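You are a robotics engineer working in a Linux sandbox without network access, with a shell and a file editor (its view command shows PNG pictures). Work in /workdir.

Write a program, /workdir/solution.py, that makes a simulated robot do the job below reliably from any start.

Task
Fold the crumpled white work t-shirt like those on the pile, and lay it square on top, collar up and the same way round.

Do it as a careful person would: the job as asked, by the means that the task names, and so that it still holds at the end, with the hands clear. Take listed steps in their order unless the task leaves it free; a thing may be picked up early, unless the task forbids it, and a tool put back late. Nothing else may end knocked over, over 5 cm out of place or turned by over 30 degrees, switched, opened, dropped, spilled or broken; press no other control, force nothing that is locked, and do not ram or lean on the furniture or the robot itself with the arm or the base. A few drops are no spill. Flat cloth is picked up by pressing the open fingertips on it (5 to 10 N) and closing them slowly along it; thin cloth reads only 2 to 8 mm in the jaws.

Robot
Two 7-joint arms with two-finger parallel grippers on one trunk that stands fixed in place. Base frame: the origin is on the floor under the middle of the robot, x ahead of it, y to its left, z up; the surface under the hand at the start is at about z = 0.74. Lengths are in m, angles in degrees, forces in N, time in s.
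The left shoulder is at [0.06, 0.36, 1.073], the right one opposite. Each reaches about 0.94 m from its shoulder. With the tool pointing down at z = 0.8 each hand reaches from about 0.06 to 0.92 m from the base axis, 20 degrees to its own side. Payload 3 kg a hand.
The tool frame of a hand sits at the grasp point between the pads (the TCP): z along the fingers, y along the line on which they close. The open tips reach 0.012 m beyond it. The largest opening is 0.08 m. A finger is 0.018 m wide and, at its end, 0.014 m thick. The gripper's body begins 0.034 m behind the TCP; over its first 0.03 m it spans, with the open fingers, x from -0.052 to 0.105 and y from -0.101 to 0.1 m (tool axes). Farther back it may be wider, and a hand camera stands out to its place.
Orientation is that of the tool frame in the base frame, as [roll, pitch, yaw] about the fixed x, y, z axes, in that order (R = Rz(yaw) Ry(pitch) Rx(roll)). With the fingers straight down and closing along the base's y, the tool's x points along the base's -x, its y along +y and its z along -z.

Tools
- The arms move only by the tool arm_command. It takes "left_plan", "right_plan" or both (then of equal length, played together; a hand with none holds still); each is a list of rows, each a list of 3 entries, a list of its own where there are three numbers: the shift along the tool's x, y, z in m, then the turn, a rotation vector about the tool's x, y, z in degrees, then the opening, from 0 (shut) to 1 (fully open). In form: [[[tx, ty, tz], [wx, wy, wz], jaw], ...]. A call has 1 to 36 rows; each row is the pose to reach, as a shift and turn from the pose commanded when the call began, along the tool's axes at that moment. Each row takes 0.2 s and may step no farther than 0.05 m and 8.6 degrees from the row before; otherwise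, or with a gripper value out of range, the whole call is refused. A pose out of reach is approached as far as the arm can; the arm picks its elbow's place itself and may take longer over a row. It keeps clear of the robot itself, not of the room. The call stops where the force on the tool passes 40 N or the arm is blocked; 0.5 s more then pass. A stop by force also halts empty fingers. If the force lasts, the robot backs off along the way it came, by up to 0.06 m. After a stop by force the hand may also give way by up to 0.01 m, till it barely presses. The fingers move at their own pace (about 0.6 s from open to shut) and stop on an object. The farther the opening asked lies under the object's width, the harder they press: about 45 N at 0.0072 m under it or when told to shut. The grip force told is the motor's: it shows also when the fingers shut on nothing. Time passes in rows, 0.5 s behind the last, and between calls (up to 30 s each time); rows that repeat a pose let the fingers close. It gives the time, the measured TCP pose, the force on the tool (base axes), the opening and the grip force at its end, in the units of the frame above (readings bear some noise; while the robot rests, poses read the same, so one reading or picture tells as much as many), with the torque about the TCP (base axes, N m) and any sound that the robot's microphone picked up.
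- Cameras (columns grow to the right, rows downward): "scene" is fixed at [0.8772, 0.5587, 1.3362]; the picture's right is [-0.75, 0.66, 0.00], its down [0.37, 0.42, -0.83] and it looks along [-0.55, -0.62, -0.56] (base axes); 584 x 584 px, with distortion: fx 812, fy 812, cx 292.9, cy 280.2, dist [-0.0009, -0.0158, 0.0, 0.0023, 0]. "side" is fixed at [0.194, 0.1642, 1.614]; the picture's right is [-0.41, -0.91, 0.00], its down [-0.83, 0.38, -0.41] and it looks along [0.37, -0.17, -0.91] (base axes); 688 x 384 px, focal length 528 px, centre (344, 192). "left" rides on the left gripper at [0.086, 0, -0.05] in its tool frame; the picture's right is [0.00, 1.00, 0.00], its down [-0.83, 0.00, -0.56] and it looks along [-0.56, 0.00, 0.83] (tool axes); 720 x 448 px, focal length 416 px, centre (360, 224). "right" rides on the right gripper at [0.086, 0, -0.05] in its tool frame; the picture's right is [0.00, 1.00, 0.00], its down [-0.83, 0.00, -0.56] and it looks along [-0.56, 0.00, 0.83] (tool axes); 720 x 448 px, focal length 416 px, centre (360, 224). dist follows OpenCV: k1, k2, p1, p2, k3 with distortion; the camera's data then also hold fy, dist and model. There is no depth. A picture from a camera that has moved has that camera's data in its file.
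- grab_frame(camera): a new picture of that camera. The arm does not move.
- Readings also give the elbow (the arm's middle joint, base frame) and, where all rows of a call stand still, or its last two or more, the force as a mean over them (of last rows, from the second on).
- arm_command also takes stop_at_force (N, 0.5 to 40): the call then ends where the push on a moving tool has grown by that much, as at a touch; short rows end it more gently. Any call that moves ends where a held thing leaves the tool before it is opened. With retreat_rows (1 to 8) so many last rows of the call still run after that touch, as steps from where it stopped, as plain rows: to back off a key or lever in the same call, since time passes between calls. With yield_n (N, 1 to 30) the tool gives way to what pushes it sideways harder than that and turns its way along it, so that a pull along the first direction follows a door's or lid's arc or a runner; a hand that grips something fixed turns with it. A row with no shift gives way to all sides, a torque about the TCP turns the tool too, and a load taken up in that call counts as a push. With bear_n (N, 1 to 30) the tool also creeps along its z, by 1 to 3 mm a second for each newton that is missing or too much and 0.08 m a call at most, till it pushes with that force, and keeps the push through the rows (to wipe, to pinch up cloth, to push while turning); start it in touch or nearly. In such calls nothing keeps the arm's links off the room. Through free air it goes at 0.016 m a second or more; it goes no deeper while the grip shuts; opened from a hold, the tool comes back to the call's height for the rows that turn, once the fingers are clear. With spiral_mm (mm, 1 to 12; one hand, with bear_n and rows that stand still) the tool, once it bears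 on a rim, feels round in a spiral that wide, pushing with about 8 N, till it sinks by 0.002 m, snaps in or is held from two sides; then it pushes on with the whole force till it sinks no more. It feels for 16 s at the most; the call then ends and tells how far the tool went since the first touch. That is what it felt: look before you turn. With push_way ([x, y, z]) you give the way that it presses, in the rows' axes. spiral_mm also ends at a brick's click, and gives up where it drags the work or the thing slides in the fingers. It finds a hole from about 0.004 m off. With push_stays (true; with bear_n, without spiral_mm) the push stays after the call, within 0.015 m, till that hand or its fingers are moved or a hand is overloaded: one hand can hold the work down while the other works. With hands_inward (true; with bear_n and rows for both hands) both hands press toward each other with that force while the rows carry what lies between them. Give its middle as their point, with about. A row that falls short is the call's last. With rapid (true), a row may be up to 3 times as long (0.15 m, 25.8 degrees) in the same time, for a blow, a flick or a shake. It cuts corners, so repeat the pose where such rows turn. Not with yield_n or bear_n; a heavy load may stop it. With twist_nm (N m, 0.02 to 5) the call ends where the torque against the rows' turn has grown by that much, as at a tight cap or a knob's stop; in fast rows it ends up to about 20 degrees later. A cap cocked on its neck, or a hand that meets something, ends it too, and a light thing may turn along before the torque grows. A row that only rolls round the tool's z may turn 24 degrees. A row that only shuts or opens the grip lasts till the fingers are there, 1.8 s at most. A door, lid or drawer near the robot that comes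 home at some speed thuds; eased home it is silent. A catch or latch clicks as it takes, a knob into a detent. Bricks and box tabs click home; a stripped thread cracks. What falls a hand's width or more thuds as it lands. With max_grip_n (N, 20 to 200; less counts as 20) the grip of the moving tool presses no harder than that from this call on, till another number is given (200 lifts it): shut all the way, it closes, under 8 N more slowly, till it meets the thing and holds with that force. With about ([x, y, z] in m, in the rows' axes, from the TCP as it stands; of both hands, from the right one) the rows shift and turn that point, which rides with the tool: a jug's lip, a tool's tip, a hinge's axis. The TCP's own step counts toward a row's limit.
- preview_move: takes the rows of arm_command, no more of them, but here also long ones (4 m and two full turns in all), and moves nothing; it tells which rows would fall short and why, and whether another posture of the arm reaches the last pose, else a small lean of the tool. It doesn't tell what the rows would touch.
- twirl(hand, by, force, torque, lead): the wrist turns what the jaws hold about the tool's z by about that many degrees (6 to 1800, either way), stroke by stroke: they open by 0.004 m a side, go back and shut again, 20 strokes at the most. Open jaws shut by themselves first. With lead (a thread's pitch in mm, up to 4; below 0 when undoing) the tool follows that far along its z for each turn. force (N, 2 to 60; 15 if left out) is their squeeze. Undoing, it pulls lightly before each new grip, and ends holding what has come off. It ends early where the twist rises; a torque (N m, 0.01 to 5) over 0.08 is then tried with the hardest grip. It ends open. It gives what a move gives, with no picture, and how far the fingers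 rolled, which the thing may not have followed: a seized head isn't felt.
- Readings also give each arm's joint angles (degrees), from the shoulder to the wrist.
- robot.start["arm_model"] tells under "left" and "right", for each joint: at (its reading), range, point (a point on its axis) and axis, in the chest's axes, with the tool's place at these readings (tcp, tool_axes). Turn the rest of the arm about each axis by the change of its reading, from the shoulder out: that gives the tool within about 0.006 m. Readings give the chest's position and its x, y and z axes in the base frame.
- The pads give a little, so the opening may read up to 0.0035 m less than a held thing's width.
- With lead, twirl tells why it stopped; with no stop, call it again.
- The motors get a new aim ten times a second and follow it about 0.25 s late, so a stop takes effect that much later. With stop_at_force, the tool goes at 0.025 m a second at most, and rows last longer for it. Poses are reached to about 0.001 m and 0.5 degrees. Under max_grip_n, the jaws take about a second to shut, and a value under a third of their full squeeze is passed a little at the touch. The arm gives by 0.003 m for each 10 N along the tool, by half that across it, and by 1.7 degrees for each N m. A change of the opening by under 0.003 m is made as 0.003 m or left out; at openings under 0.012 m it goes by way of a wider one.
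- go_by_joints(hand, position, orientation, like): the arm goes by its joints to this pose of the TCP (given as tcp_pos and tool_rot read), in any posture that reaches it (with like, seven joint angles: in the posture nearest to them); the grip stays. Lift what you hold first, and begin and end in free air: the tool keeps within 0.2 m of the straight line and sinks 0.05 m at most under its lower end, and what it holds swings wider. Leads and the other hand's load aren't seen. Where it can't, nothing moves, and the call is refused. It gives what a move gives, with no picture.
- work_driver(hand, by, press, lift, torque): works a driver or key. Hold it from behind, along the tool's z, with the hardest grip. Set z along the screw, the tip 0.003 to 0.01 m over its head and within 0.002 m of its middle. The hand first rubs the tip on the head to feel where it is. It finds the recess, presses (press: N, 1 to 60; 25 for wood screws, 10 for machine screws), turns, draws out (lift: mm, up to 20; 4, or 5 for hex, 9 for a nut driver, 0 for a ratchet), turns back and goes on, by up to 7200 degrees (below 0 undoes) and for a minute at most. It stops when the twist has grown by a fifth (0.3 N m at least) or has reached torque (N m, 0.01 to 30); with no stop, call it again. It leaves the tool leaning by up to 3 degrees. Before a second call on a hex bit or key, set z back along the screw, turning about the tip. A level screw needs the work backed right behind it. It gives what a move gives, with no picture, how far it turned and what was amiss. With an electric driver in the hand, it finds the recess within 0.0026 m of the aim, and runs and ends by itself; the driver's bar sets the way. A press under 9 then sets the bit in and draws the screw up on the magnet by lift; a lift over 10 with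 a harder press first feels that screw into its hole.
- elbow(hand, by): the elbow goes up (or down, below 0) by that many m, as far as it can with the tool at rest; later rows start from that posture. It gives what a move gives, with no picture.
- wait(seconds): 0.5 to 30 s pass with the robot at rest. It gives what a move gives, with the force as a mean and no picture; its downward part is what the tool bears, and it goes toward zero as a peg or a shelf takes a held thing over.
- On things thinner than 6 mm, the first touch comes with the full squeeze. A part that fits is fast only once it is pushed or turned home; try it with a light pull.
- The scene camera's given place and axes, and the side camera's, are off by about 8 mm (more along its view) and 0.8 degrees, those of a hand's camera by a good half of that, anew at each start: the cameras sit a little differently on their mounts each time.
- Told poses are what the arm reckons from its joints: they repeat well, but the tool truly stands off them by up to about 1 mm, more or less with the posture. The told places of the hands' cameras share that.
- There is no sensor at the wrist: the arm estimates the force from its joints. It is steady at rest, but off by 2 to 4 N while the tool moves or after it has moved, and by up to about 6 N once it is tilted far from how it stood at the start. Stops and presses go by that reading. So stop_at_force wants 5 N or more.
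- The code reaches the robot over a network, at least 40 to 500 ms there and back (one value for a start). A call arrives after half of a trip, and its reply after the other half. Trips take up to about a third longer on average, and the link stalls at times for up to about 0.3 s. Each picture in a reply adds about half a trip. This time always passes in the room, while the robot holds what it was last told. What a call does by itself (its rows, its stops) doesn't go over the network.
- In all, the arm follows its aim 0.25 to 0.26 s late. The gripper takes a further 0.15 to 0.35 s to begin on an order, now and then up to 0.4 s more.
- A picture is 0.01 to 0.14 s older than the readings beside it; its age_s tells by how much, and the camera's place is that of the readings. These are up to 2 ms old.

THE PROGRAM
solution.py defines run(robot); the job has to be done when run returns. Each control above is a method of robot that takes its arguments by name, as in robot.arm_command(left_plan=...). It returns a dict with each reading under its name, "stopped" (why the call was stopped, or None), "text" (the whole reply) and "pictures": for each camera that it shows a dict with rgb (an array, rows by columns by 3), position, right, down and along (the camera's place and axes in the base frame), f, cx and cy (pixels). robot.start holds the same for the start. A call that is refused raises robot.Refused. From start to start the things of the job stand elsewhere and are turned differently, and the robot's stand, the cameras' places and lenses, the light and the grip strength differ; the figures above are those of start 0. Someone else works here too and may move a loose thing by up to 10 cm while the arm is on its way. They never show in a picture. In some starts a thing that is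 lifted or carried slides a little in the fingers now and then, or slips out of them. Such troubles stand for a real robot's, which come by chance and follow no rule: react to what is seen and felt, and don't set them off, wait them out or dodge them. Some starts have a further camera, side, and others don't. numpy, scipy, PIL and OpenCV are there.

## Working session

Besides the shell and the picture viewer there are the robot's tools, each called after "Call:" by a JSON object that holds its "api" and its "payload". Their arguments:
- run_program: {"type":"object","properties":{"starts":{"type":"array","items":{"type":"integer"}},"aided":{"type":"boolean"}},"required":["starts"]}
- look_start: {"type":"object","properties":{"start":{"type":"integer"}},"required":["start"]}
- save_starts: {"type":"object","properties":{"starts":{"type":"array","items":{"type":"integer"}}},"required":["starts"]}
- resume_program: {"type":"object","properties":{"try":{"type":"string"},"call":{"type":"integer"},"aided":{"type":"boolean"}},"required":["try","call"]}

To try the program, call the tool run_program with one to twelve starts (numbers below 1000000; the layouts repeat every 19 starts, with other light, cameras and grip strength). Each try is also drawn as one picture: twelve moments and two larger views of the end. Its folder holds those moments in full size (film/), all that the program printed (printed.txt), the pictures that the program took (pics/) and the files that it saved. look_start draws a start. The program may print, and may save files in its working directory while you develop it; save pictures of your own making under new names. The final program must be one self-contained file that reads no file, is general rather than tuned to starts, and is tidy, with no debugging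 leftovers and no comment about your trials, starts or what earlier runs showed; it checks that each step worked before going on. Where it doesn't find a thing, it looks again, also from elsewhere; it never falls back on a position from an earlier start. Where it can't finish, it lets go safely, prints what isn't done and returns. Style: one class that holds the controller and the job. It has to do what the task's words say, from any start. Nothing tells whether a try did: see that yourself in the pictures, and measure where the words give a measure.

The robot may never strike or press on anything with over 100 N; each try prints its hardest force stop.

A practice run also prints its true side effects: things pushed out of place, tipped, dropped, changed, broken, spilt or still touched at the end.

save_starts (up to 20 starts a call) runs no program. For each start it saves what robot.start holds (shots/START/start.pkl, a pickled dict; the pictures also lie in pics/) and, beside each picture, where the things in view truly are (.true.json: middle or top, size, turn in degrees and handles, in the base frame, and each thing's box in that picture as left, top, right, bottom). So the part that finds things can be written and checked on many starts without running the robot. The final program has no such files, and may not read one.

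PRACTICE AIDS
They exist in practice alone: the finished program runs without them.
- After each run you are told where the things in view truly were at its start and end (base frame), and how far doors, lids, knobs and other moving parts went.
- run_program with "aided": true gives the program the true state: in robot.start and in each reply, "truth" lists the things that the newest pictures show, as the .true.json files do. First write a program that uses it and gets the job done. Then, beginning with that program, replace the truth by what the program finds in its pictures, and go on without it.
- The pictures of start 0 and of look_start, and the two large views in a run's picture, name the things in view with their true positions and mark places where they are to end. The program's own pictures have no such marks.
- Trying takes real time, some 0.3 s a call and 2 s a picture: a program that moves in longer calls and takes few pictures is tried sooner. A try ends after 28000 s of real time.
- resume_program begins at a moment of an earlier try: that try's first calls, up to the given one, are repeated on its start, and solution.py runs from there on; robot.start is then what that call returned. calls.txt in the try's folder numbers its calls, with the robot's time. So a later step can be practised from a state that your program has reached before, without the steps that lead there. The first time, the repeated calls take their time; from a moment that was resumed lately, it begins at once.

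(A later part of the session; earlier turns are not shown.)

```bash
cd /workdir && ls runs | tail -15; grep -h RESULT runs/010_start*/log.txt; for s in 0 1; do echo ==== $s; cut -c1-330 runs/010_start$s/log.txt | head -60; done
```

```text
009_start6
009_start7
009_start9
010_start0
010_start1
010_start10
010_start11
010_start2
010_start3
010_start4
010_start5
010_start6
010_start7
010_start8
010_start9
RESULT {'elb': 'a', 'splay': 0, 'tip': 0} ['lay', 'lay', 'lay', 'lay', 'carry', None, None, 'lay']
RESULT {'elb': 'a', 'splay': 0, 'tip': 15} ['lay', 'lay', None, 'lay', 'lay', 'lay', None, None]
RESULT {'elb': '', 'splay': 10, 'tip': 0} ['lay', 'lay', 'lay', 'lay', 'lay', 'lay', None, None]
RESULT {'elb': '', 'splay': 10, 'tip': 15} ['lay', 'lay', None, None, 'carry', 'lay', None, None]
RESULT {'elb': 'a', 'splay': 10, 'tip': 0} ['lay', 'lay', 'lay', 'lay', 'lay', 'lay', None, None]
RESULT {'elb': 'a', 'splay': 10, 'tip': 15} [None, 'lay', 'lay', None, 'lay', 'lay', None, None]
RESULT {'elb': 'ab', 'splay': 0, 'tip': 0} ['lay', 'lay', 'lay', 'lay', 'lay', 'lay', None, 'lay']
RESULT {'elb': 'ab', 'splay': 0, 'tip': 15} ['lay', None, None, 'lay', 'lay', 'lay', None, None]
RESULT {'elb': 'ab', 'splay': 10, 'tip': 0} ['lay', 'lay', 'lay', 'lay', 'carry', 'carry', 'carry', None]
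RESULT {'elb': 'ab', 'splay': 10, 'tip': 15} ['lay', 'lay', 'lay', 'lay', None, 'lay', None, None]
RESULT {'elb': '', 'splay': 0, 'tip': 0} [None, 'lay', 'lay', 'lay', 'lay', 'lay', None, 'lay']
RESULT {'elb': '', 'splay': 0, 'tip': 15} ['lay', None, 'lay', 'lay', 'lay', None, None, None]
==== 0
PILE (0.419, -0.394)
[1.7 real 1] up  | l [0.6568, 0.4932, 1.0827] F=[0.6, -0.8, 1.2] w=0.08 g=0.0 q=[-9, 11, -3, 103, 1, 66, -13] | r [0.6276, -0.1023, 1.0851] F=[-1.8, -1.4, -3.4] w=0.08 g=0.0 q=[21, 13, 4, 100, -1, 68, 25]
[4.1 real 3] home  | l [0.4604, 0.2998, 1.4006] F=[1.8, -1.5, 1.1] w=0.08 g=0.0 q=[1, -3, 5, 69, 3, 132, 8] | r [0.6279, -0.1018, 1.0855] F=[0.7, -0.4, -1.8] w=0.08 g=0.1 q=[21, 13, 4, 100, -1, 68, 25]
[6.5 real 5] home  | l [0.4598, 0.2997, 1.3998] F=[1.7, -1.9, 2.1] w=0.08 g=0.0 q=[1, -3, 5, 69, 3, 132, 8] | r [0.4599, -0.0799, 1.401] F=[1.4, 0.6, -0.1] w=0.08 g=0.1 q=[23, 11, 9, 51, 10, 129, 38]
[9.3 real 9] over  | l [0.7599, 0.1704, 0.9021] F=[-1.6, -0.3, 2.6] w=0.0 g=34.8 q=[-7, 46, 30, 81, -25, 60, -142] | r [0.519, 0.1295, 0.9016] F=[0.7, 0.8, -0.4] w=0.0 g=34.7 q=[38, 33, 10, 98, -7, 50, 41]
[10.6 real 10] down  | l [0.7609, 0.1722, 0.8188] F=[-0.4, -1.0, 0.5] w=0.0 g=34.9 q=[-6, 54, 27, 81, -27, 52, -141] | r [0.5196, 0.1285, 0.8188] F=[-0.2, 0.1, -0.2] w=0.0 g=34.3 q=[39, 41, 9, 98, -8, 42, 42]
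[15.1 real 15] tuck  | l [0.7162, 0.4275, 0.9193] F=[0.5, -1.0, 1.3] w=0.0 g=34.8 q=[-46, 39, 47, 100, -33, 56, -156] | r [0.4717, 0.3843, 0.9199] F=[0.7, -1.6, -1.8] w=0.0 g=35.5 q=[56, 61, 10, 51, -11, 50, 55]
[18.7 real 19] turn  | l [0.4519, 0.4253, 0.9193] F=[-0.2, -0.4, 1.9] w=0.0 g=34.4 q=[-60, -16, 53, 156, 22, 36, -130] | r [0.3883, 0.1846, 0.9195] F=[-1.0, -0.1, -0.6] w=0.0 g=35.5 q=[37, 27, 24, 107, -14, 49, -7]
[20.0 real 20] elbow  | l [0.452, 0.4248, 0.9194] F=[-1.1, -1.0, 0.9] w=0.0 g=34.7 q=[-46, -13, 39, 156, 14, 35, -124] | r [0.388, 0.1849, 0.9199] F=[-0.8, 0.4, -1.1] w=0.0 g=34.8 q=[37, 27, 24, 107, -14, 49, -7]
[21.1 real 21] elbow  | l [0.4521, 0.4248, 0.9196] F=[-1.1, -1.0, 0.8] w=0.0 g=34.8 q=[-46, -13, 39, 156, 14, 35, -124] | r [0.388, 0.1849, 0.9198] F=[-0.9, 0.5, -1.1] w=0.0 g=34.5 q=[37, 27, 24, 107, -14, 49, -7]
[24.5 real 25] turn  | l [0.3481, 0.1611, 0.9206] F=[-0.9, -0.4, 1.2] w=0.0 g=34.6 q=[-24, -38, 67, 160, 49, 49, -35] | r [0.5504, 0.0194, 0.9198] F=[1.0, 0.7, 0.8] w=0.0 g=34.6 q=[10, 26, 30, 110, -17, 48, -96]
[30.7 real 31] carry  | l [0.3934, -0.2693, 0.9549] F=[-0.6, 0.8, 0.4] w=0.0 g=34.5 q=[-80, -49, 127, 83, 41, 69, -49] | r [0.3934, -0.5174, 0.9552] F=[-0.1, 1.0, 0.6] w=0.0 g=35.2 q=[-34, -21, 10, 160, 6, 41, -119]
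   SHORT left [0.242, -0.27, 0.81] [0.325, -0.27, 0.902, -90.0, 0.0, 0.0, 0.0] [-89.5, -37.8, 152.3, 94.4, 20.8, 53.0, -34.8]
   SHORT right [0.242, -0.518, 0.81] [0.318, -0.519, 0.896, 90.087, -5.798, 3.697, 0.0] [32.4, -54.2, -76.1, 163.5, -60.3, 64.4, -78.9]
[35.5 real 36] lay  | l [0.3247, -0.2705, 0.9016] F=[1.2, -0.2, 0.0] w=0.0 g=34.6 q=[-90, -38, 152, 94, 21, 53, -35] | r [0.3179, -0.5186, 0.8956] F=[1.3, 1.0, -0.4] w=0.0 g=34.7 q=[32, -54, -76, 164, -60, 64, -79]
   TEXT time: 35.5 left_tcp_pos: [0.3247, -0.2705, 0.9016] left_tool_rot: [179.9, 0.0, 90.0] left_wrist_force: [1.2, -0.2, 0.0] left_moment: [0.05, 0.14, 0.04] left_grip_width: 0.0 left_grasp_force: 34.6 left_joint angles: [-89.5, -37.8, 152.3, 94.4, 20.8, 53.0, -34.8] left_elbow: [0.0961, 0.1081, 1.2779] left hand out of reach,
PILE (0.419, -0.444)
[37.2 real 38] up  | l [0.4044, -0.1705, 1.0015] F=[-1.1, -0.4, 0.3] w=0.0 g=34.8 q=[-84, -24, 136, 104, 19, 59, -46] | r [0.399, -0.5179, 0.9963] F=[0.5, 0.7, -3.7] w=0.0 g=35.3 q=[45, -52, -66, 148, -46, 75, -78]
[41.9 real 43] home  | l [0.4602, 0.3001, 1.4003] F=[0.5, -1.5, 1.9] w=0.0 g=34.8 q=[-3, -3, 10, 69, 3, 132, 8] | r [0.3986, -0.518, 0.9959] F=[0.1, 0.7, -1.4] w=0.0 g=34.6 q=[45, -52, -66, 148, -46, 75, -78]
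[45.5 real 47] home  | l [0.4604, 0.3001, 1.4001] F=[1.3, -0.2, 1.2] w=0.0 g=34.6 q=[-3, -3, 10, 69, 3, 132, 8] | r [0.4595, -0.0793, 1.4] F=[1.8, -1.0, 0.0] w=0.0 g=34.7 q=[27, 11, 4, 51, 11, 129, 37]
[48.2 real 50] over  | l [0.7594, 0.1358, 0.8997] F=[0.6, 0.0, 0.9] w=0.0 g=35.0 q=[1, 47, 24, 78, -20, 60, -142] | r [0.5183, 0.0926, 0.8995] F=[-0.2, 0.3, 0.9] w=0.0 g=34.5 q=[36, 28, 9, 106, -6, 46, 38]
[49.5 real 51] down  | l [0.761, 0.1355, 0.8202] F=[0.4, -0.6, 0.5] w=0.0 g=34.8 q=[2, 54, 22, 77, -22, 53, -141] | r [0.5199, 0.0934, 0.8203] F=[0.0, -0.4, 0.5] w=0.0 g=34.7 q=[37, 37, 8, 105, -8, 38, 39]
[54.8 real 57] tuck  | l [0.7165, 0.3905, 0.9198] F=[0.2, -1.4, 0.9] w=0.0 g=34.8 q=[-51, 47, 60, 99, -46, 62, -146] | r [0.4732, 0.3482, 0.9196] F=[0.1, 0.5, -1.4] w=0.0 g=34.6 q=[54, 59, 10, 52, -10, 61, 53]
[58.2 real 61] turn  | l [0.4526, 0.3894, 0.9202] F=[0.2, 0.3, 1.5] w=0.0 g=34.8 q=[-124, 22, 115, 155, -33, 39, -86] | r [0.3866, 0.149, 0.9208] F=[0.3, 1.5, -0.4] w=0.0 g=34.8 q=[34, 22, 24, 115, -12, 46, -9]
[59.7 real 62] elbow  | l [0.4526, 0.3889, 0.9205] F=[0.0, 0.7, 1.4] w=0.0 g=35.1 q=[-146, 14, 139, 156, -16, 35, -98] | r [0.3866, 0.1489, 0.9208] F=[1.4, 1.4, -0.5] w=0.0 g=35.1 q=[34, 22, 24, 114, -12, 46, -9]
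[60.7 real 63] elbow  | l [0.4526, 0.3892, 0.9206] F=[0.0, 0.8, 1.3] w=0.0 g=34.8 q=[-145, 14, 139, 156, -16, 35, -98] | r [0.3866, 0.1491, 0.9209] F=[1.3, 1.4, -0.6] w=0.0 g=34.6 q=[34, 22, 24, 114, -12, 46, -9]
[64.2 real 67] turn  | l [0.3466, 0.125, 0.9204] F=[-0.3, 0.9, 1.7] w=0.0 g=35.0 q=[-104, 18, 140, 160, -20, 36, 19] | r [0.551, -0.0167, 0.9198] F=[-0.1, 0.1, -0.8] w=0.0 g=35.2 q=[8, 22, 28, 116, -14, 46, -100]
[70.5 real 73] carry  | l [0.3942, -0.3194, 0.9547] F=[-0.2, 0.2, 0.5] w=0.0 g=34.8 q=[-93, -52, 142, 66, 31, 72, -40] | r [0.3936, -0.5673, 0.9548] F=[1.0, 1.1, -0.4] w=0.0 g=34.5 q=[-35, -16, 3, 156, 1, 40, -122]
   SHORT left [0.242, -0.32, 0.81] [0.267, -0.321, 0.842, -90.0, 0.0, 0.0, 0.0] [-83.4, -49.6, 150.0, 85.4, 28.5, 53.0, -32.0]
   SHORT right [0.242, -0.568, 0.81] [0.272, -0.568, 0.848, 90.099, -5.89, 5.8, 0.0] [25.0, -38.2, -84.9, 164.4, -58.7, 48.2, -94.4]
[75.7 real 80] lay  | l [0.2668, -0.3207, 0.8419] F=[-0.1, 0.2, 2.0] w=0.0 g=35.1 q=[-83, -50, 150, 85, 28, 53, -32] | r [0.2724, -0.5683, 0.8482] F=[1.2, 0.2, -0.7] w=0.0 g=34.8 q=[25, -38, -85, 164, -59, 48, -94]
   TEXT time: 75.7 left_tcp_pos: [0.2668, -0.3207, 0.8419] left_tool_rot: [-179.9, -0.2, 90.1] left_wrist_force: [-0.1, 0.2, 2.0] left_moment: [-0.08, 0.06, 0.04] left_grip_width: 0.0 left_grasp_force: 35.1 left_joint angles: [-83.4, -49.6, 150.0, 85.4, 28.5, 53.0, -32.0] left_elbow: [0.0681, 0.0702, 1.224] right_tcp_pos: [0.272
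PILE (0.419, -0.494)
[77.4 real 82] up  | l [0.3465, -0.2198, 0.9425] F=[-1.8, 0.2, 0.2] w=0.0 g=34.6 q=[-77, -34, 134, 103, 28, 56, -44] | r [0.3522, -0.5689, 0.9483] F=[-0.8, -0.8, -3.2] w=0.0 g=34.8 q=[31, -42, -69, 152, -42, 64, -94]
[82.0 real 87] home  | l [0.46, 0.3002, 1.3999] F=[-0.3, -0.3, 1.6] w=0.0 g=34.7 q=[-8, -3, 14, 69, 3, 131, 8] | r [0.3522, -0.5688, 0.9483] F=[1.1, 0.0, -2.2] w=0.0 g=34.6 q=[31, -42, -69, 152, -42, 63, -94]
[86.0 real 91] home  | l [0.4599, 0.2999, 1.3999] F=[-1.1, 0.3, 1.3] w=0.0 g=34.6 q=[-8, -3, 14, 69, 3, 131, 8] | r [0.4598, -0.0799, 1.4002] F=[1.3, -1.0, -1.7] w=0.0 g=34.7 q=[26, 12, 5, 51, 11, 130, 37]
[88.4 real 93] over  | l [0.7597, 0.1351, 0.9017] F=[-0.3, 0.1, 2.2] w=0.0 g=34.8 q=[1, 47, 23, 78, -19, 60, -143] | r [0.5188, 0.093, 0.9021] F=[0.4, -0.6, 0.1] w=0.0 g=34.9 q=[36, 29, 10, 105, -6, 47, 39]
[89.9 real 95] down  | l [0.7608, 0.1359, 0.819] F=[-0.9, 0.1, 1.3] w=0.0 g=35.1 q=[2, 54, 21, 77, -22, 53, -141] | r [0.5193, 0.0933, 0.8184] F=[1.7, 0.5, -0.6] w=0.0 g=34.8 q=[37, 37, 8, 105, -8, 38, 40]
[95.2 real 100] tuck  | l [0.7166, 0.3924, 0.9198] F=[0.9, -0.7, 1.0] w=0.0 g=34.8 q=[-52, 48, 60, 99, -47, 62, -146] | r [0.4725, 0.3482, 0.9198] F=[-0.7, -0.6, -0.4] w=0.0 g=34.5 q=[54, 59, 11, 52, -10, 61, 54]
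[98.7 real 103] turn  | l [0.4528, 0.3875, 0.92] F=[0.1, 0.1, 0.7] w=0.0 g=34.7 q=[-124, 22, 115, 155, -32, 40, -85] | r [0.3879, 0.149, 0.9194] F=[0.8, 0.0, -0.6] w=0.0 g=34.7 q=[34, 22, 25, 114, -13, 46, -9]
[100.3 real 105] elbow  | l [0.4524, 0.3874, 0.9196] F=[0.0, -0.3, 0.9] w=0.0 g=34.4 q=[-146, 14, 139, 156, -16, 35, -98] | r [0.388, 0.1488, 0.9193] F=[1.3, 0.0, -0.5] w=0.0 g=34.4 q=[34, 22, 25, 114, -13, 46, -9]
[101.3 real 107] elbow  | l [0.4525, 0.3875, 0.9198] F=[0.0, -0.1, 0.8] w=0.0 g=35.2 q=[-146, 14, 139, 156, -16, 35, -98] | r [0.3879, 0.149, 0.9193] F=[1.2, 0.2, -0.5] w=0.0 g=35.0 q=[34, 22, 25, 114, -13, 46, -9]
[104.4 real 110] turn  | l [0.3462, 0.1254, 0.9196] F=[-0.4, 1.0, 1.4] w=0.0 g=34.7 q=[-103, 18, 139, 160, -21, 36, 19] | r [0.5497, -0.0164, 0.9211] F=[0.0, -0.3, 0.0] w=0.0 g=34.5 q=[8, 22, 29, 116, -14, 46, -101]
[110.8 real 116] carry  | l [0.3942, -0.3693, 0.9551] F=[-0.4, 0.0, 0.3] w=0.0 g=35.0 q=[-96, -61, 140, 50, 38, 74, -38] | r [0.3945, -0.6185, 0.9543] F=[1.2, 0.9, -2.0] w=0.0 g=34.9 q=[-38, -11, 0, 150, 0, 41, -128]
   SHORT left [0.242, -0.37, 0.81] [0.285, -0.37, 0.863, -90.0, 0.0, 0.0, 0.0] [-93.4, -55.9, 158.3, 66.4, 20.6, 61.3, -26.2]
   SHORT right [0.242, -0.618, 0.81] [0.291, -0.618, 0.87, 90.1, 0.1, 0.1, 0.0] [15.6, -22.6, -74.3, 163.1, -44.9, 31.4, -107.2]
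[115.5 real 122] lay  | l [0.2853, -0.3701, 0.8631] F=[1.1, 0.4, 1.0] w=0.0 g=35.1 q=[-93, -56, 158, 66, 21, 61, -26] | r [0.291, -0.6179, 0.8695] F=[0.3, 0.5, -0.6] w=0.0 g=34.9 q=[16, -23, -74, 163, -45, 31, -107]
   TEXT time: 115.5 left_tcp_pos: [0.2853, -0.3701, 0.8631] left_tool_rot: [-179.9, 0.1, 90.0] left_wrist_force: [1.1, 0.4, 1.0] left_moment: [-0.05, 0.16, 0.04] left_grip_width: 0.0 left_grasp_force: 35.1 left_joint angles: [-93.4, -55.9, 158.3, 66.4, 20.6, 61.3, -26.2] left_elbow: [0.1082, 0.0581, 1.187] right_tcp_pos: [0.291,
PILE (0.419, -0.544)
[117.3 real 124] up  | l [0.3652, -0.2707, 0.9632] F=[-0.1, -0.5, 0.5] w=0.0 g=34.9 q=[-83, -41, 137, 87, 30, 64, -42] | r [0.3712, -0.6182, 0.9695] F=[-1.0, -1.1, -2.4] w=0.0 g=34.8 q=[19, -30, -60, 151, -34, 51, -104]
[122.0 real 129] home  | l [0.4603, 0.2999, 1.3996] F=[1.3, -1.2, 0.9] w=0.0 g=34.8 q=[2, -3, 5, 69, 3, 131, 8] | r [0.3713, -0.6173, 0.9695] F=[0.2, 1.3, -0.9] w=0.0 g=34.9 q=[19, -30, -60, 151, -34, 51, -104]
[126.2 real 132] home  | l [0.4601, 0.2999, 1.3996] F=[1.6, -1.0, 1.0] w=0.0 g=34.3 q=[2, -3, 5, 69, 3, 131, 8] | r [0.4598, -0.0796, 1.3999] F=[0.6, -1.5, -1.2] w=0.0 g=34.9 q=[28, 11, 3, 52, 11, 129, 37]
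[128.6 real 135] over  | l [0.7598, 0.1341, 0.9026] F=[-0.7, -2.4, 1.9] w=0.0 g=35.0 q=[1, 47, 23, 77, -19, 60, -143] | r [0.519, 0.0934, 0.9026] F=[0.1, -0.7, 0.9] w=0.0 g=34.7 q=[37, 28, 8, 105, -6, 47, 38]
[130.0 real 137] down  | l [0.7608, 0.1362, 0.8181] F=[-1.0, 0.1, 1.5] w=0.0 g=34.5 q=[2, 54, 21, 77, -22, 53, -142] | r [0.5199, 0.093, 0.8179] F=[0.2, -1.0, 0.0] w=0.0 g=34.8 q=[38, 37, 7, 105, -7, 38, 39]
[135.3 real 141] tuck  | l [0.717, 0.392, 0.9194] F=[-1.4, 0.4, 1.1] w=0.0 g=34.6 q=[-51, 47, 59, 99, -45, 61, -147] | r [0.4721, 0.3476, 0.9192] F=[0.3, -1.1, 0.5] w=0.0 g=34.4 q=[55, 59, 10, 52, -9, 61, 53]
[138.8 real 144] turn  | l [0.4507, 0.3883, 0.9198] F=[0.9, 0.0, 0.9] w=0.0 g=34.4 q=[-125, 22, 117, 155, -32, 39, -86] | r [0.3873, 0.149, 0.9207] F=[0.6, 0.5, 0.1] w=0.0 g=34.6 q=[35, 22, 23, 114, -12, 46, -10]
[140.4 real 145] elbow  | l [0.4512, 0.3885, 0.9198] F=[0.9, -0.2, 0.7] w=0.0 g=35.1 q=[-150, 13, 144, 157, -13, 35, -100] | r [0.3876, 0.149, 0.9205] F=[1.8, -0.2, -0.9] w=0.0 g=34.8 q=[35, 22, 23, 114, -12, 46, -10]
[141.4 real 146] elbow  | l [0.4512, 0.3887, 0.9198] F=[0.8, -0.1, 0.7] w=0.0 g=34.8 q=[-150, 13, 144, 157, -13, 35, -100] | r [0.3876, 0.1492, 0.9205] F=[1.8, -0.1, -0.9] w=0.0 g=34.5 q=[35, 22, 23, 114, -12, 46, -10]
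[144.5 real 149] turn  | l [0.3481, 0.1256, 0.9201] F=[-0.7, 1.3, 0.7] w=0.0 g=34.7 q=[-104, 18, 139, 160, -20, 36, 19] | r [0.5505, -0.0167, 0.9201] F=[-1.4, -0.1, -1.3] w=0.0 g=35.0 q=[9, 22, 27, 116, -14, 46, -101]
[152.6 real 157] carry  | l [0.3846, -0.3945, 0.9462] F=[-0.3, -1.0, -0.2] w=0.0 g=34.7 q=[-95, -63, 139, 50, 44, 68, -28] | r [0.4288, -0.6387, 0.9462] F=[2.3, 1.2, -0.9] w=0.0 g=34.8 q=[-36, -3, -1, 143, 0, 40, -137]
==== 1
PILE (0.419, -0.394)
[1.8 real 1] up  | l [0.6756, 0.3179, 1.0944] F=[0.5, 0.5, 2.4] w=0.0799 g=0.0 q=[4, 11, 0, 101, 0, 68, 4] | r [0.5666, -0.2436, 1.1164] F=[-0.1, 1.1, -1.3] w=0.0799 g=0.1 q=[5, -7, 8, 119, 1, 67, 12]
[4.0 real 3] home  | l [0.4604, 0.2998, 1.4004] F=[1.4, 0.0, 0.1] w=0.0799 g=0.0 q=[5, -3, 2, 69, 3, 131, 8] | r [0.5664, -0.2438, 1.1161] F=[0.3, 1.1, -1.2] w=0.0799 g=0.1 q=[5, -7, 8, 120, 1, 67, 12]
[6.8 real 5] home  | l [0.4599, 0.2997, 1.3999] F=[0.2, 1.0, 2.4] w=0.0799 g=0.0 q=[5, -3, 2, 69, 3, 132, 8] | r [0.4598, -0.0797, 1.4002] F=[1.0, 0.4, -0.4] w=0.0799 g=0.0 q=[24, 11, 8, 51, 10, 129, 38]
[9.4 real 9] over  | l [0.7597, 0.1712, 0.9019] F=[1.5, -1.4, 2.7] w=0.0 g=20.9 q=[-7, 46, 29, 81, -24, 60, -143] | r [0.5185, 0.1293, 0.9019] F=[0.0, 0.3, 0.1] w=0.0 g=21.0 q=[38, 33, 10, 98, -7, 50, 41]
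[10.7 real 10] down  | l [0.7609, 0.1724, 0.8179] F=[1.3, -2.0, 1.0] w=0.0 g=21.2 q=[-5, 54, 27, 81, -27, 52, -141] | r [0.52, 0.1285, 0.818] F=[0.0, 0.0, 0.0] w=0.0 g=21.1 q=[39, 41, 9, 98, -8, 42, 42]
[15.1 real 14] tuck  | l [0.717, 0.4269, 0.9204] F=[1.2, -2.1, 0.9] w=0.0 g=21.2 q=[-46, 39, 47, 100, -33, 56, -156] | r [0.4714, 0.3849, 0.9197] F=[0.5, -0.5, 0.1] w=0.0 g=21.0 q=[56, 62, 10, 50, -11, 51, 55]
[18.7 real 19] turn  | l [0.4514, 0.4246, 0.9203] F=[-1.5, -0.4, -0.4] w=0.0 g=20.6 q=[-60, -16, 54, 156, 23, 36, -130] | r [0.3882, 0.1849, 0.9203] F=[0.7, 0.6, 0.0] w=0.0 g=21.0 q=[37, 27, 24, 107, -14, 49, -7]
[19.9 real 20] elbow  | l [0.4515, 0.4248, 0.9192] F=[0.1, -0.7, 0.2] w=0.0 g=20.8 q=[-46, -13, 39, 156, 14, 35, -124] | r [0.3883, 0.1848, 0.9204] F=[0.9, 0.4, 0.1] w=0.0 g=20.9 q=[37, 27, 24, 107, -14, 49, -7]
[20.8 real 21] elbow  | l [0.4516, 0.4248, 0.9194] F=[0.1, -0.7, 0.2] w=0.0 g=21.4 q=[-46, -13, 39, 156, 14, 35, -124] | r [0.3882, 0.1848, 0.9203] F=[0.9, 0.4, 0.1] w=0.0 g=21.4 q=[37, 27, 24, 107, -14, 49, -7]
[23.9 real 24] turn  | l [0.3472, 0.1611, 0.9198] F=[0.7, 0.4, 2.2] w=0.0 g=21.8 q=[-25, -39, 68, 161, 50, 49, -36] | r [0.551, 0.0191, 0.9203] F=[-0.2, 0.4, -0.8] w=0.0 g=20.5 q=[10, 26, 30, 110, -17, 48, -96]
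[29.8 real 29] carry  | l [0.394, -0.2687, 0.9542] F=[-0.7, -0.9, 2.3] w=0.0 g=20.8 q=[-80, -50, 126, 82, 41, 69, -49] | r [0.3932, -0.5183, 0.9553] F=[2.2, 0.5, 0.2] w=0.0 g=21.0 q=[-35, -21, 10, 159, 6, 41, -120]
   SHORT left [0.242, -0.27, 0.81] [0.291, -0.271, 0.87, -90.0, -15.0, 0.0, 0.0] [-91.7, -41.8, 153.6, 91.2, 35.8, 61.7, -43.4]
   SHORT right [0.242, -0.518, 0.81] [0.286, -0.518, 0.863, 90.059, -16.499, 1.098, 0.0] [37.2, -46.6, -80.6, 163.5, -60.6, 67.0, -77.1]
[34.9 real 34] lay  | l [0.2907, -0.2707, 0.8695] F=[0.0, -0.2, 2.0] w=0.0 g=20.8 q=[-92, -42, 154, 91, 36, 62, -43] | r [0.2856, -0.5177, 0.8631] F=[1.9, 0.7, 0.0] w=0.0 g=21.6 q=[37, -47, -81, 164, -61, 67, -77]
   TEXT time: 34.9 left_tcp_pos: [0.2907, -0.2707, 0.8695] left_tool_rot: [-165.1, 0.1, 90.1] left_wrist_force: [0.0, -0.2, 2.0] left_moment: [0.19, -0.23, -0.16] left_grip_width: 0.0 left_grasp_force: 20.8 left_joint angles: [-91.7, -41.8, 153.6, 91.2, 35.8, 61.7, -43.4] left_elbow: [0.1049, 0.096, 1.2589] left hand out of reac
PILE (0.419, -0.444)
[36.5 real 37] up  | l [0.3703, -0.1709, 0.9695] F=[1.4, -0.8, 1.3] w=0.0 g=20.7 q=[-84, -30, 134, 102, 35, 71, -54] | r [0.3665, -0.5176, 0.9637] F=[0.1, 0.0, -2.0] w=0.0 g=21.0 q=[47, -47, -69, 149, -45, 80, -78]
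[40.9 real 41] home  | l [0.4601, 0.3, 1.3999] F=[1.0, 0.0, 2.0] w=0.0 g=21.2 q=[-2, -3, 9, 69, 3, 132, 8] | r [0.3661, -0.5176, 0.9634] F=[1.0, 1.0, -1.7] w=0.0 g=21.2 q=[47, -47, -69, 149, -45, 79, -78]
refused it found no way there; nothing moved
[45.5 real 46] home2  | l [0.4602, 0.3001, 1.3998] F=[0.1, 1.7, -0.3] w=0.0 g=21.0 q=[-2, -3, 9, 69, 3, 132, 8] | r [0.4616, -0.0815, 1.3993] F=[0.9, 1.3, 0.3] w=0.0 g=20.8 q=[50, 12, -27, 51, 18, 131, 32]
[48.5 real 49] over  | l [0.7604, 0.1351, 0.9013] F=[-0.4, -0.5, 2.7] w=0.0 g=21.3 q=[2, 46, 22, 78, -18, 59, -143] | r [0.5175, 0.0941, 0.9007] F=[1.5, 0.6, 0.1] w=0.0 g=21.1 q=[62, 30, -19, 105, 13, 47, 27]
[50.5 real 52] down  | l [0.7596, 0.1361, 0.8188] F=[0.5, -0.3, 1.9] w=0.0 g=21.5 q=[3, 53, 20, 78, -20, 52, -142] | r [0.5184, 0.0928, 0.8195] F=[0.8, 0.7, 0.0] w=0.0 g=21.9 q=[60, 38, -16, 105, 16, 39, 25]
[56.4 real 57] tuck  | l [0.7173, 0.3914, 0.9201] F=[2.4, 1.2, 1.5] w=0.0 g=20.8 q=[-50, 46, 58, 99, -44, 61, -147] | r [0.4739, 0.3483, 0.9207] F=[1.9, 1.2, 0.6] w=0.0 g=20.8 q=[66, 59, -13, 52, 13, 61, 45]
[59.8 real 62] turn  | l [0.452, 0.3874, 0.92] F=[-0.1, 0.0, 0.7] w=0.0 g=21.1 q=[-126, 21, 118, 155, -30, 38, -87] | r [0.3882, 0.1488, 0.92] F=[0.4, 1.2, -0.5] w=0.0 g=21.0 q=[63, 20, -6, 115, 3, 45, -20]
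[61.4 real 63] elbow  | l [0.4521, 0.3872, 0.92] F=[2.0, -0.5, 2.1] w=0.0 g=20.4 q=[-157, 12, 151, 157, -10, 34, -102] | r [0.3882, 0.1487, 0.9199] F=[0.5, 0.4, -0.6] w=0.0 g=21.3 q=[63, 20, -6, 115, 3, 45, -20]
[62.3 real 65] elbow  | l [0.4521, 0.3875, 0.9199] F=[1.9, -0.6, 2.0] w=0.0 g=20.9 q=[-157, 12, 151, 157, -10, 34, -102] | r [0.3881, 0.1488, 0.9199] F=[0.5, 0.6, -0.6] w=0.0 g=21.3 q=[63, 20, -6, 115, 3, 45, -20]
[66.0 real 69] turn  | l [0.3477, 0.1267, 0.9196] F=[0.9, -0.6, 1.8] w=0.0 g=20.9 q=[-104, 19, 139, 160, -21, 36, 19] | r [0.5491, -0.0155, 0.9198] F=[1.7, 1.1, -0.5] w=0.0 g=21.0 q=[40, 19, -5, 116, 2, 44, -111]
[72.7 real 76] carry  | l [0.3935, -0.3192, 0.9553] F=[1.1, 0.7, 0.3] w=0.0 g=21.0 q=[-92, -52, 141, 67, 32, 71, -40] | r [0.3942, -0.5682, 0.9541] F=[0.6, 0.3, 0.9] w=0.0 g=20.8 q=[-2, -18, -32, 155, -14, 42, -112]
   SHORT left [0.242, -0.32, 0.81] [0.263, -0.321, 0.838, -90.0, -15.0, 0.0, 0.0] [-95.5, -49.7, 161.0, 79.9, 32.6, 61.5, -37.0]
   SHORT right [0.242, -0.568, 0.81] [0.257, -0.568, 0.832, 90.113, -15.0, 0.072, 0.0] [33.4, -46.1, -90.2, 162.6, -71.2, 63.3, -81.9]
[77.5 real 82] lay  | l [0.2629, -0.3206, 0.8377] F=[0.1, -0.6, 0.6] w=0.0 g=21.5 q=[-96, -50, 161, 80, 33, 62, -37] | r [0.257, -0.5675, 0.8318] F=[-0.2, 0.9, -0.4] w=0.0 g=21.2 q=[33, -46, -90, 163, -71, 63, -82]
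   TEXT time: 77.5 left_tcp_pos: [0.2629, -0.3206, 0.8377] left_tool_rot: [-165.3, -0.1, 89.9] left_wrist_force: [0.1, -0.6, 0.6] left_moment: [0.26, -0.14, -0.12] left_grip_width: 0.0 left_grasp_force: 21.5 left_joint angles: [-95.5, -49.7, 161.0, 79.9, 32.6, 61.5, -37.0] left_elbow: [0.115, 0.0717, 1.218] left hand out of reac
PILE (0.419, -0.494)
[79.8 real 84] up  | l [0.3423, -0.2216, 0.9372] F=[0.2, -0.2, 0.9] w=0.0 g=21.4 q=[-84, -37, 137, 95, 40, 71, -51] | r [0.3368, -0.5689, 0.9315] F=[0.4, 1.7, 0.1] w=0.0 g=21.0 q=[40, -48, -74, 151, -53, 76, -83]
[84.4 real 89] home  | l [0.46, 0.2993, 1.4003] F=[0.1, -1.7, 0.6] w=0.0 g=21.6 q=[-3, -3, 9, 69, 3, 132, 8] | r [0.3369, -0.5687, 0.9315] F=[0.3, 1.0, -0.5] w=0.0 g=20.9 q=[40, -48, -74, 151, -53, 76, -83]
[88.1 real 93] home  | l [0.46, 0.2992, 1.4002] F=[1.4, -0.6, 0.9] w=0.0 g=20.5 q=[-3, -3, 9, 69, 3, 132, 8] | r [0.4598, -0.0807, 1.4001] F=[1.2, 0.7, -0.8] w=0.0 g=20.8 q=[27, 11, 4, 51, 11, 130, 37]
[90.5 real 97] over  | l [0.7604, 0.1355, 0.8991] F=[0.4, -1.2, -1.4] w=0.0 g=20.5 q=[1, 47, 23, 78, -19, 60, -143] | r [0.5192, 0.0927, 0.8998] F=[0.7, 0.5, -1.0] w=0.0 g=21.3 q=[37, 29, 9, 105, -6, 47, 38]
[92.2 real 98] down  | l [0.7599, 0.135, 0.8212] F=[0.1, 0.5, 3.1] w=0.0 g=20.9 q=[2, 54, 21, 78, -21, 53, -142] | r [0.5182, 0.094, 0.8208] F=[0.3, 0.1, -0.2] w=0.0 g=21.0 q=[38, 37, 8, 105, -8, 39, 40]
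[98.1 real 103] tuck  | l [0.717, 0.3918, 0.9197] F=[0.2, -1.1, 2.1] w=0.0 g=21.2 q=[-50, 45, 57, 99, -43, 60, -148] | r [0.4741, 0.3473, 0.9199] F=[0.1, -0.8, -0.9] w=0.0 g=21.3 q=[54, 59, 10, 52, -10, 61, 53]
[101.3 real 106] turn  | l [0.4524, 0.3886, 0.9198] F=[0.4, 0.7, 0.7] w=0.0 g=20.2 q=[-126, 21, 118, 155, -30, 39, -87] | r [0.387, 0.149, 0.9194] F=[0.6, 0.6, -0.4] w=0.0 g=21.0 q=[34, 22, 24, 114, -12, 46, -10]
[103.1 real 107] elbow  | l [0.4521, 0.3881, 0.9202] F=[-0.8, 0.1, 1.1] w=0.0 g=21.1 q=[-161, 12, 155, 157, -9, 35, -103] | r [0.3876, 0.1485, 0.9192] F=[0.9, -0.2, -0.7] w=0.0 g=20.8 q=[34, 22, 24, 114, -12, 46, -10]
[104.0 real 108] elbow  | l [0.4521, 0.3881, 0.9203] F=[-0.8, 0.1, 1.1] w=0.0 g=21.0 q=[-161, 12, 155, 157, -9, 35, -103] | r [0.3876, 0.1486, 0.9193] F=[1.0, -0.2, -0.7] w=0.0 g=20.8 q=[34, 22, 24, 114, -12, 46, -10]
[107.9 real 113] turn  | l [0.3467, 0.1261, 0.9204] F=[0.3, -1.3, 2.1] w=0.0 g=20.9 q=[-104, 19, 140, 160, -21, 36, 19] | r [0.5504, -0.0164, 0.9203] F=[0.3, 0.9, -0.7] w=0.0 g=20.7 q=[8, 22, 28, 116, -14, 45, -101]
[114.1 real 118] carry  | l [0.3936, -0.3699, 0.9544] F=[0.6, -0.3, 1.6] w=0.0 g=20.7 q=[-96, -62, 139, 50, 39, 74, -37] | r [0.3936, -0.6176, 0.9553] F=[0.3, 0.5, 0.9] w=0.0 g=21.2 q=[-38, -11, 0, 150, 0, 41, -128]
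[119.3 real 124] lay  | l [0.2428, -0.3704, 0.8103] F=[1.1, 0.0, 2.3] w=0.0 g=21.0 q=[-90, -64, 152, 62, 43, 69, -35] | r [0.2459, -0.6184, 0.8153] F=[1.2, 1.4, 0.7] w=0.0 g=20.7 q=[16, 5, -66, 164, -16, 25, -125]
[121.2 real 126] release  | l [0.2623, -0.3306, 0.9097] F=[-0.2, -0.5, 0.8] w=0.0321 g=0.0 q=[-81, -52, 137, 75, 49, 76, -41] | r [0.2658, -0.6188, 0.9163] F=[0.9, 1.0, 0.0] w=0.0321 g=0.2 q=[7, -28, -58, 158, -41, 57, -106]
PILE (0.419, -0.544)
[122.8 real 128] up  | l [0.3423, -0.2306, 1.0098] F=[1.7, -1.0, 0.4] w=0.0321 g=0.0 q=[-78, -37, 127, 89, 42, 81, -50] | r [0.3466, -0.6179, 1.0163] F=[1.2, 1.4, -0.9] w=0.0321 g=0.1 q=[15, -27, -50, 143, -29, 72, -106]
[127.1 real 131] home  | l [0.4598, 0.3005, 1.4002] F=[1.0, -0.2, 1.0] w=0.0321 g=0.1 q=[-7, -3, 13, 69, 3, 132, 8] | r [0.3464, -0.6178, 1.0158] F=[0.5, 1.8, -0.5] w=0.0321 g=0.0 q=[15, -27, -50, 143, -29, 72, -106]
[131.2 real 135] home  | l [0.46, 0.3003, 1.4001] F=[-0.2, 0.3, 2.1] w=0.0321 g=0.1 q=[-7, -3, 13, 69, 3, 132, 8] | r [0.4597, -0.0795, 1.4006] F=[1.3, 0.0, -1.0] w=0.0321 g=0.1 q=[27, 11, 4, 51, 11, 130, 37]
[133.6 real 138] over  | l [0.7603, 0.1352, 0.8998] F=[0.1, -0.5, 1.3] w=0.0 g=21.2 q=[1, 47, 23, 78, -19, 60, -143] | r [0.5191, 0.0931, 0.9001] F=[1.6, 0.1, -0.6] w=0.0 g=20.9 q=[36, 28, 9, 105, -6, 47, 38]
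[134.8 real 139] down  | l [0.7604, 0.1359, 0.8214] F=[1.7, -0.5, 2.8] w=0.0 g=20.8 q=[2, 54, 21, 77, -21, 53, -142] | r [0.5189, 0.0933, 0.8206] F=[0.9, 1.9, 0.0] w=0.0 g=20.7 q=[37, 37, 8, 105, -8, 39, 40]
[140.6 real 144] tuck  | l [0.7166, 0.391, 0.9188] F=[0.3, -0.1, 2.3] w=0.0 g=20.7 q=[-50, 45, 57, 99, -43, 60, -148] | r [0.4734, 0.3474, 0.9198] F=[1.6, 0.0, -0.4] w=0.0 g=21.3 q=[54, 58, 10, 53, -10, 60, 54]
[144.5 real 148] turn  | l [0.4523, 0.389, 0.9198] F=[0.3, -0.9, 1.0] w=0.0 g=21.0 q=[-127, 20, 118, 155, -30, 38, -88] | r [0.3872, 0.1499, 0.9194] F=[1.1, 0.8, -1.0] w=0.0 g=21.9 q=[34, 22, 24, 114, -12, 46, -10]
[146.2 real 149] elbow  | l [0.4523, 0.3887, 0.9198] F=[1.9, -1.3, 1.2] w=0.0 g=21.1 q=[-162, 12, 156, 157, -8, 34, -103] | r [0.3872, 0.1497, 0.9193] F=[1.0, 1.0, -1.0] w=0.0 g=21.1 q=[34, 22, 24, 114, -12, 46, -10]
[147.0 real 150] elbow  | l [0.4523, 0.3889, 0.9198] F=[1.9, -1.1, 1.1] w=0.0 g=20.8 q=[-162, 12, 156, 157, -8, 34, -103] | r [0.3872, 0.1499, 0.9193] F=[1.0, 1.2, -1.1] w=0.0 g=20.8 q=[34, 22, 24, 114, -12, 46, -10]
[150.8 real 153] turn  | l [0.3472, 0.1254, 0.9195] F=[0.2, -0.4, 0.8] w=0.0 g=20.8 q=[-104, 18, 139, 160, -21, 36, 19] | r [0.5501, -0.0161, 0.9202] F=[1.0, 0.0, -1.0] w=0.0 g=21.4 q=[8, 22, 28, 116, -14, 45, -100]
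[159.3 real 163] carry  | l [0.3847, -0.3946, 0.9473] F=[0.4, 0.7, 1.0] w=0.0 g=20.8 q=[-96, -62, 142, 50, 41, 67, -27] | r [0.4303, -0.6405, 0.9465] F=[0.5, 0.1, 0.4] w=0.0 g=21.4 q=[-37, -3, 0, 143, 0, 40, -138]
[160.6 real 165] carry  | l [0.3938, -0.4199, 0.9547] F=[0.5, -0.4, 2.5] w=0.0 g=21.1 q=[-97, -65, 140, 47, 49, 62, -40] | r [0.3937, -0.6676, 0.9545] F=[1.1, 0.0, -0.5] w=0.0 g=20.7 q=[-40, -6, -3, 145, 0, 41, -133]
```

```bash
cd /workdir && cat kin.py mock.py; ls runs/008_start1 runs/008_start1/*
```

```text
import numpy as np, pickle
from scipy.spatial.transform import Rotation as Rot
from scipy.optimize import least_squares
S=pickle.load(open('/workdir/shots/0/start.pkl','rb'))
M=S['arm_model']; CH=np.array([0,0,1.073])
def fk(hand,q):
    m=M[hand]; R=np.eye(3); t=np.zeros(3); pts=[]
    for i in range(7):
        a=np.array(m['axis'][i]); a/=np.linalg.norm(a); p=np.array(m['point'][i])
        pts.append(R@p+t+CH)
        Ri=Rot.from_rotvec(a*np.radians(q[i]-m['at'][i])).as_matrix()
        t=t+R@(p-Ri@p); R=R@Ri
    return R@np.array(m['tcp'])+t+CH, R@np.array(m['tool_axes']).T, pts
def ik(hand,pos,R,q0=None):
    m=M[hand]; q0=np.array(m['at'] if q0 is None else q0,float); rg=np.array(m['range'])
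    def f(q):
        p,Rq,_=fk(hand,q); return np.r_[p-pos,0.3*Rot.from_matrix(Rq@R.T).as_rotvec(),1e-5*(q-q0)]
    r=least_squares(f,np.clip(q0,rg[:,0]+.1,rg[:,1]-.1),bounds=(rg[:,0],rg[:,1]))
    return r.x,np.linalg.norm(r.fun[:6])
DOWN=np.diag([-1.,1,-1])
def ori(yaw=0,pitch=0,roll=0):
    # pitch>0: fingertips point along the hand's forward way
    return Rot.from_euler('ZYX',[yaw,-pitch,roll],degrees=True).as_matrix()@DOWN
if __name__=='__main__':
    for z in (0.75,0.85,1.0,1.15,1.3,1.4,1.5):
        row=[]
        for pitch in (-34,-15,0,15,30,45,60,90):
            lo,hi=0.3,1.1
            for _ in range(8):
                mid=(lo+hi)/2
                q,e=ik('left',np.array([0.06+mid,0.36,z]),ori(0,pitch))
                if e<0.001: lo=mid
                else: hi=mid
            row.append(f'{pitch}:{lo:.3f}')
        print(z,row)
import pickle,json,glob,sys,numpy as np,importlib.util
from scipy.spatial.transform import Rotation as Rot
import kin
class Refused(Exception): pass
class Mock:
    Refused=Refused
    def __init__(s,n,check=True):
        s.start=pickle.load(open(f'/workdir/shots/{n}/start.pkl','rb'))
        s.start['truth']=json.load(open(f'/workdir/shots/{n}/pics/000_side.true.json'))['things']
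        s.st=dict(s.start); s.check=check
        s.p={h:(np.array(s.st[h+'_tcp_pos']),Rot.from_euler('xyz',s.st[h+'_tool_rot'],degrees=True)) for h in('left','right')}
        s.q={h:np.array(s.st[h+'_joint angles']) for h in s.p}
    def arm_command(s,left_plan=None,right_plan=None,rapid=False,**k):
        s.st=dict(s.st)
        for h,pl in(('left',left_plan),('right',right_plan)):
            if pl is None: continue
            assert 1<=len(pl)<=36
            p0,r0=s.p[h]; lp=np.zeros(3); lr=Rot.identity()
            for i,(t,w,j) in enumerate(pl):
                r=Rot.from_rotvec(np.radians(w)); m=3 if rapid else 1
                assert np.linalg.norm(np.array(t)-lp)<=0.05*m+1e-9 and np.degrees((lr.inv()*r).magnitude())<=8.6*m and 0<=j<=1,(h,i,t,w,j)
                lp=np.array(t); lr=r; P=p0+r0.apply(t); R=r0*r
                if s.check and (i%4==3 or i==len(pl)-1):
                    q,e=kin.ik(h,P,R.as_matrix(),s.q[h]); s.q[h]=q
                    if e>0.003: print('   !! short',h,i,P.round(3),round(e,3),q.round(0))
            s.p[h]=(P,R); s.st[h+'_tcp_pos']=P.round(4).tolist(); s.st[h+'_tool_rot']=R.as_euler('xyz',degrees=True).round(1).tolist(); s.st[h+'_grip_width']=max(0.004,j*0.08)
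        s.st['time']+=0.2*len(left_plan or right_plan)+0.6
        return s.st
    def grab_frame(s,camera): return s.start
if __name__=='__main__':
    spec=importlib.util.spec_from_file_location('sol','/workdir/solution.py'); m=importlib.util.module_from_spec(spec); spec.loader.exec_module(m)
    for n in sys.argv[1:]: print('START',n); m.run(Mock(int(n)))
runs/008_start1/calls.txt
runs/008_start1/film.png
runs/008_start1/log.txt
runs/008_start1/printed.txt
runs/008_start1/solution.py

runs/008_start1:
calls.txt
film
film.png
log.txt
pics
printed.txt
solution.py

runs/008_start1/film:
00_0s.png
01_5s.png
02_11s.png
03_30s.png
04_37s.png
05_42s.png
06_52s.png
07_59s.png
08_59s.png
09_72s.png
10_79s.png
11_79s.png

runs/008_start1/pics:
000_left.json
000_left.png
000_right.json
000_right.png
000_scene.json
000_scene.png
000_side.json
000_side.png
002_left.json
002_left.png
003_right.json
003_right.png
019_left.json
019_left.png
020_right.json
020_right.png
028_scene.json
028_scene.png
031_left.json
031_left.png
032_right.json
032_right.png
```

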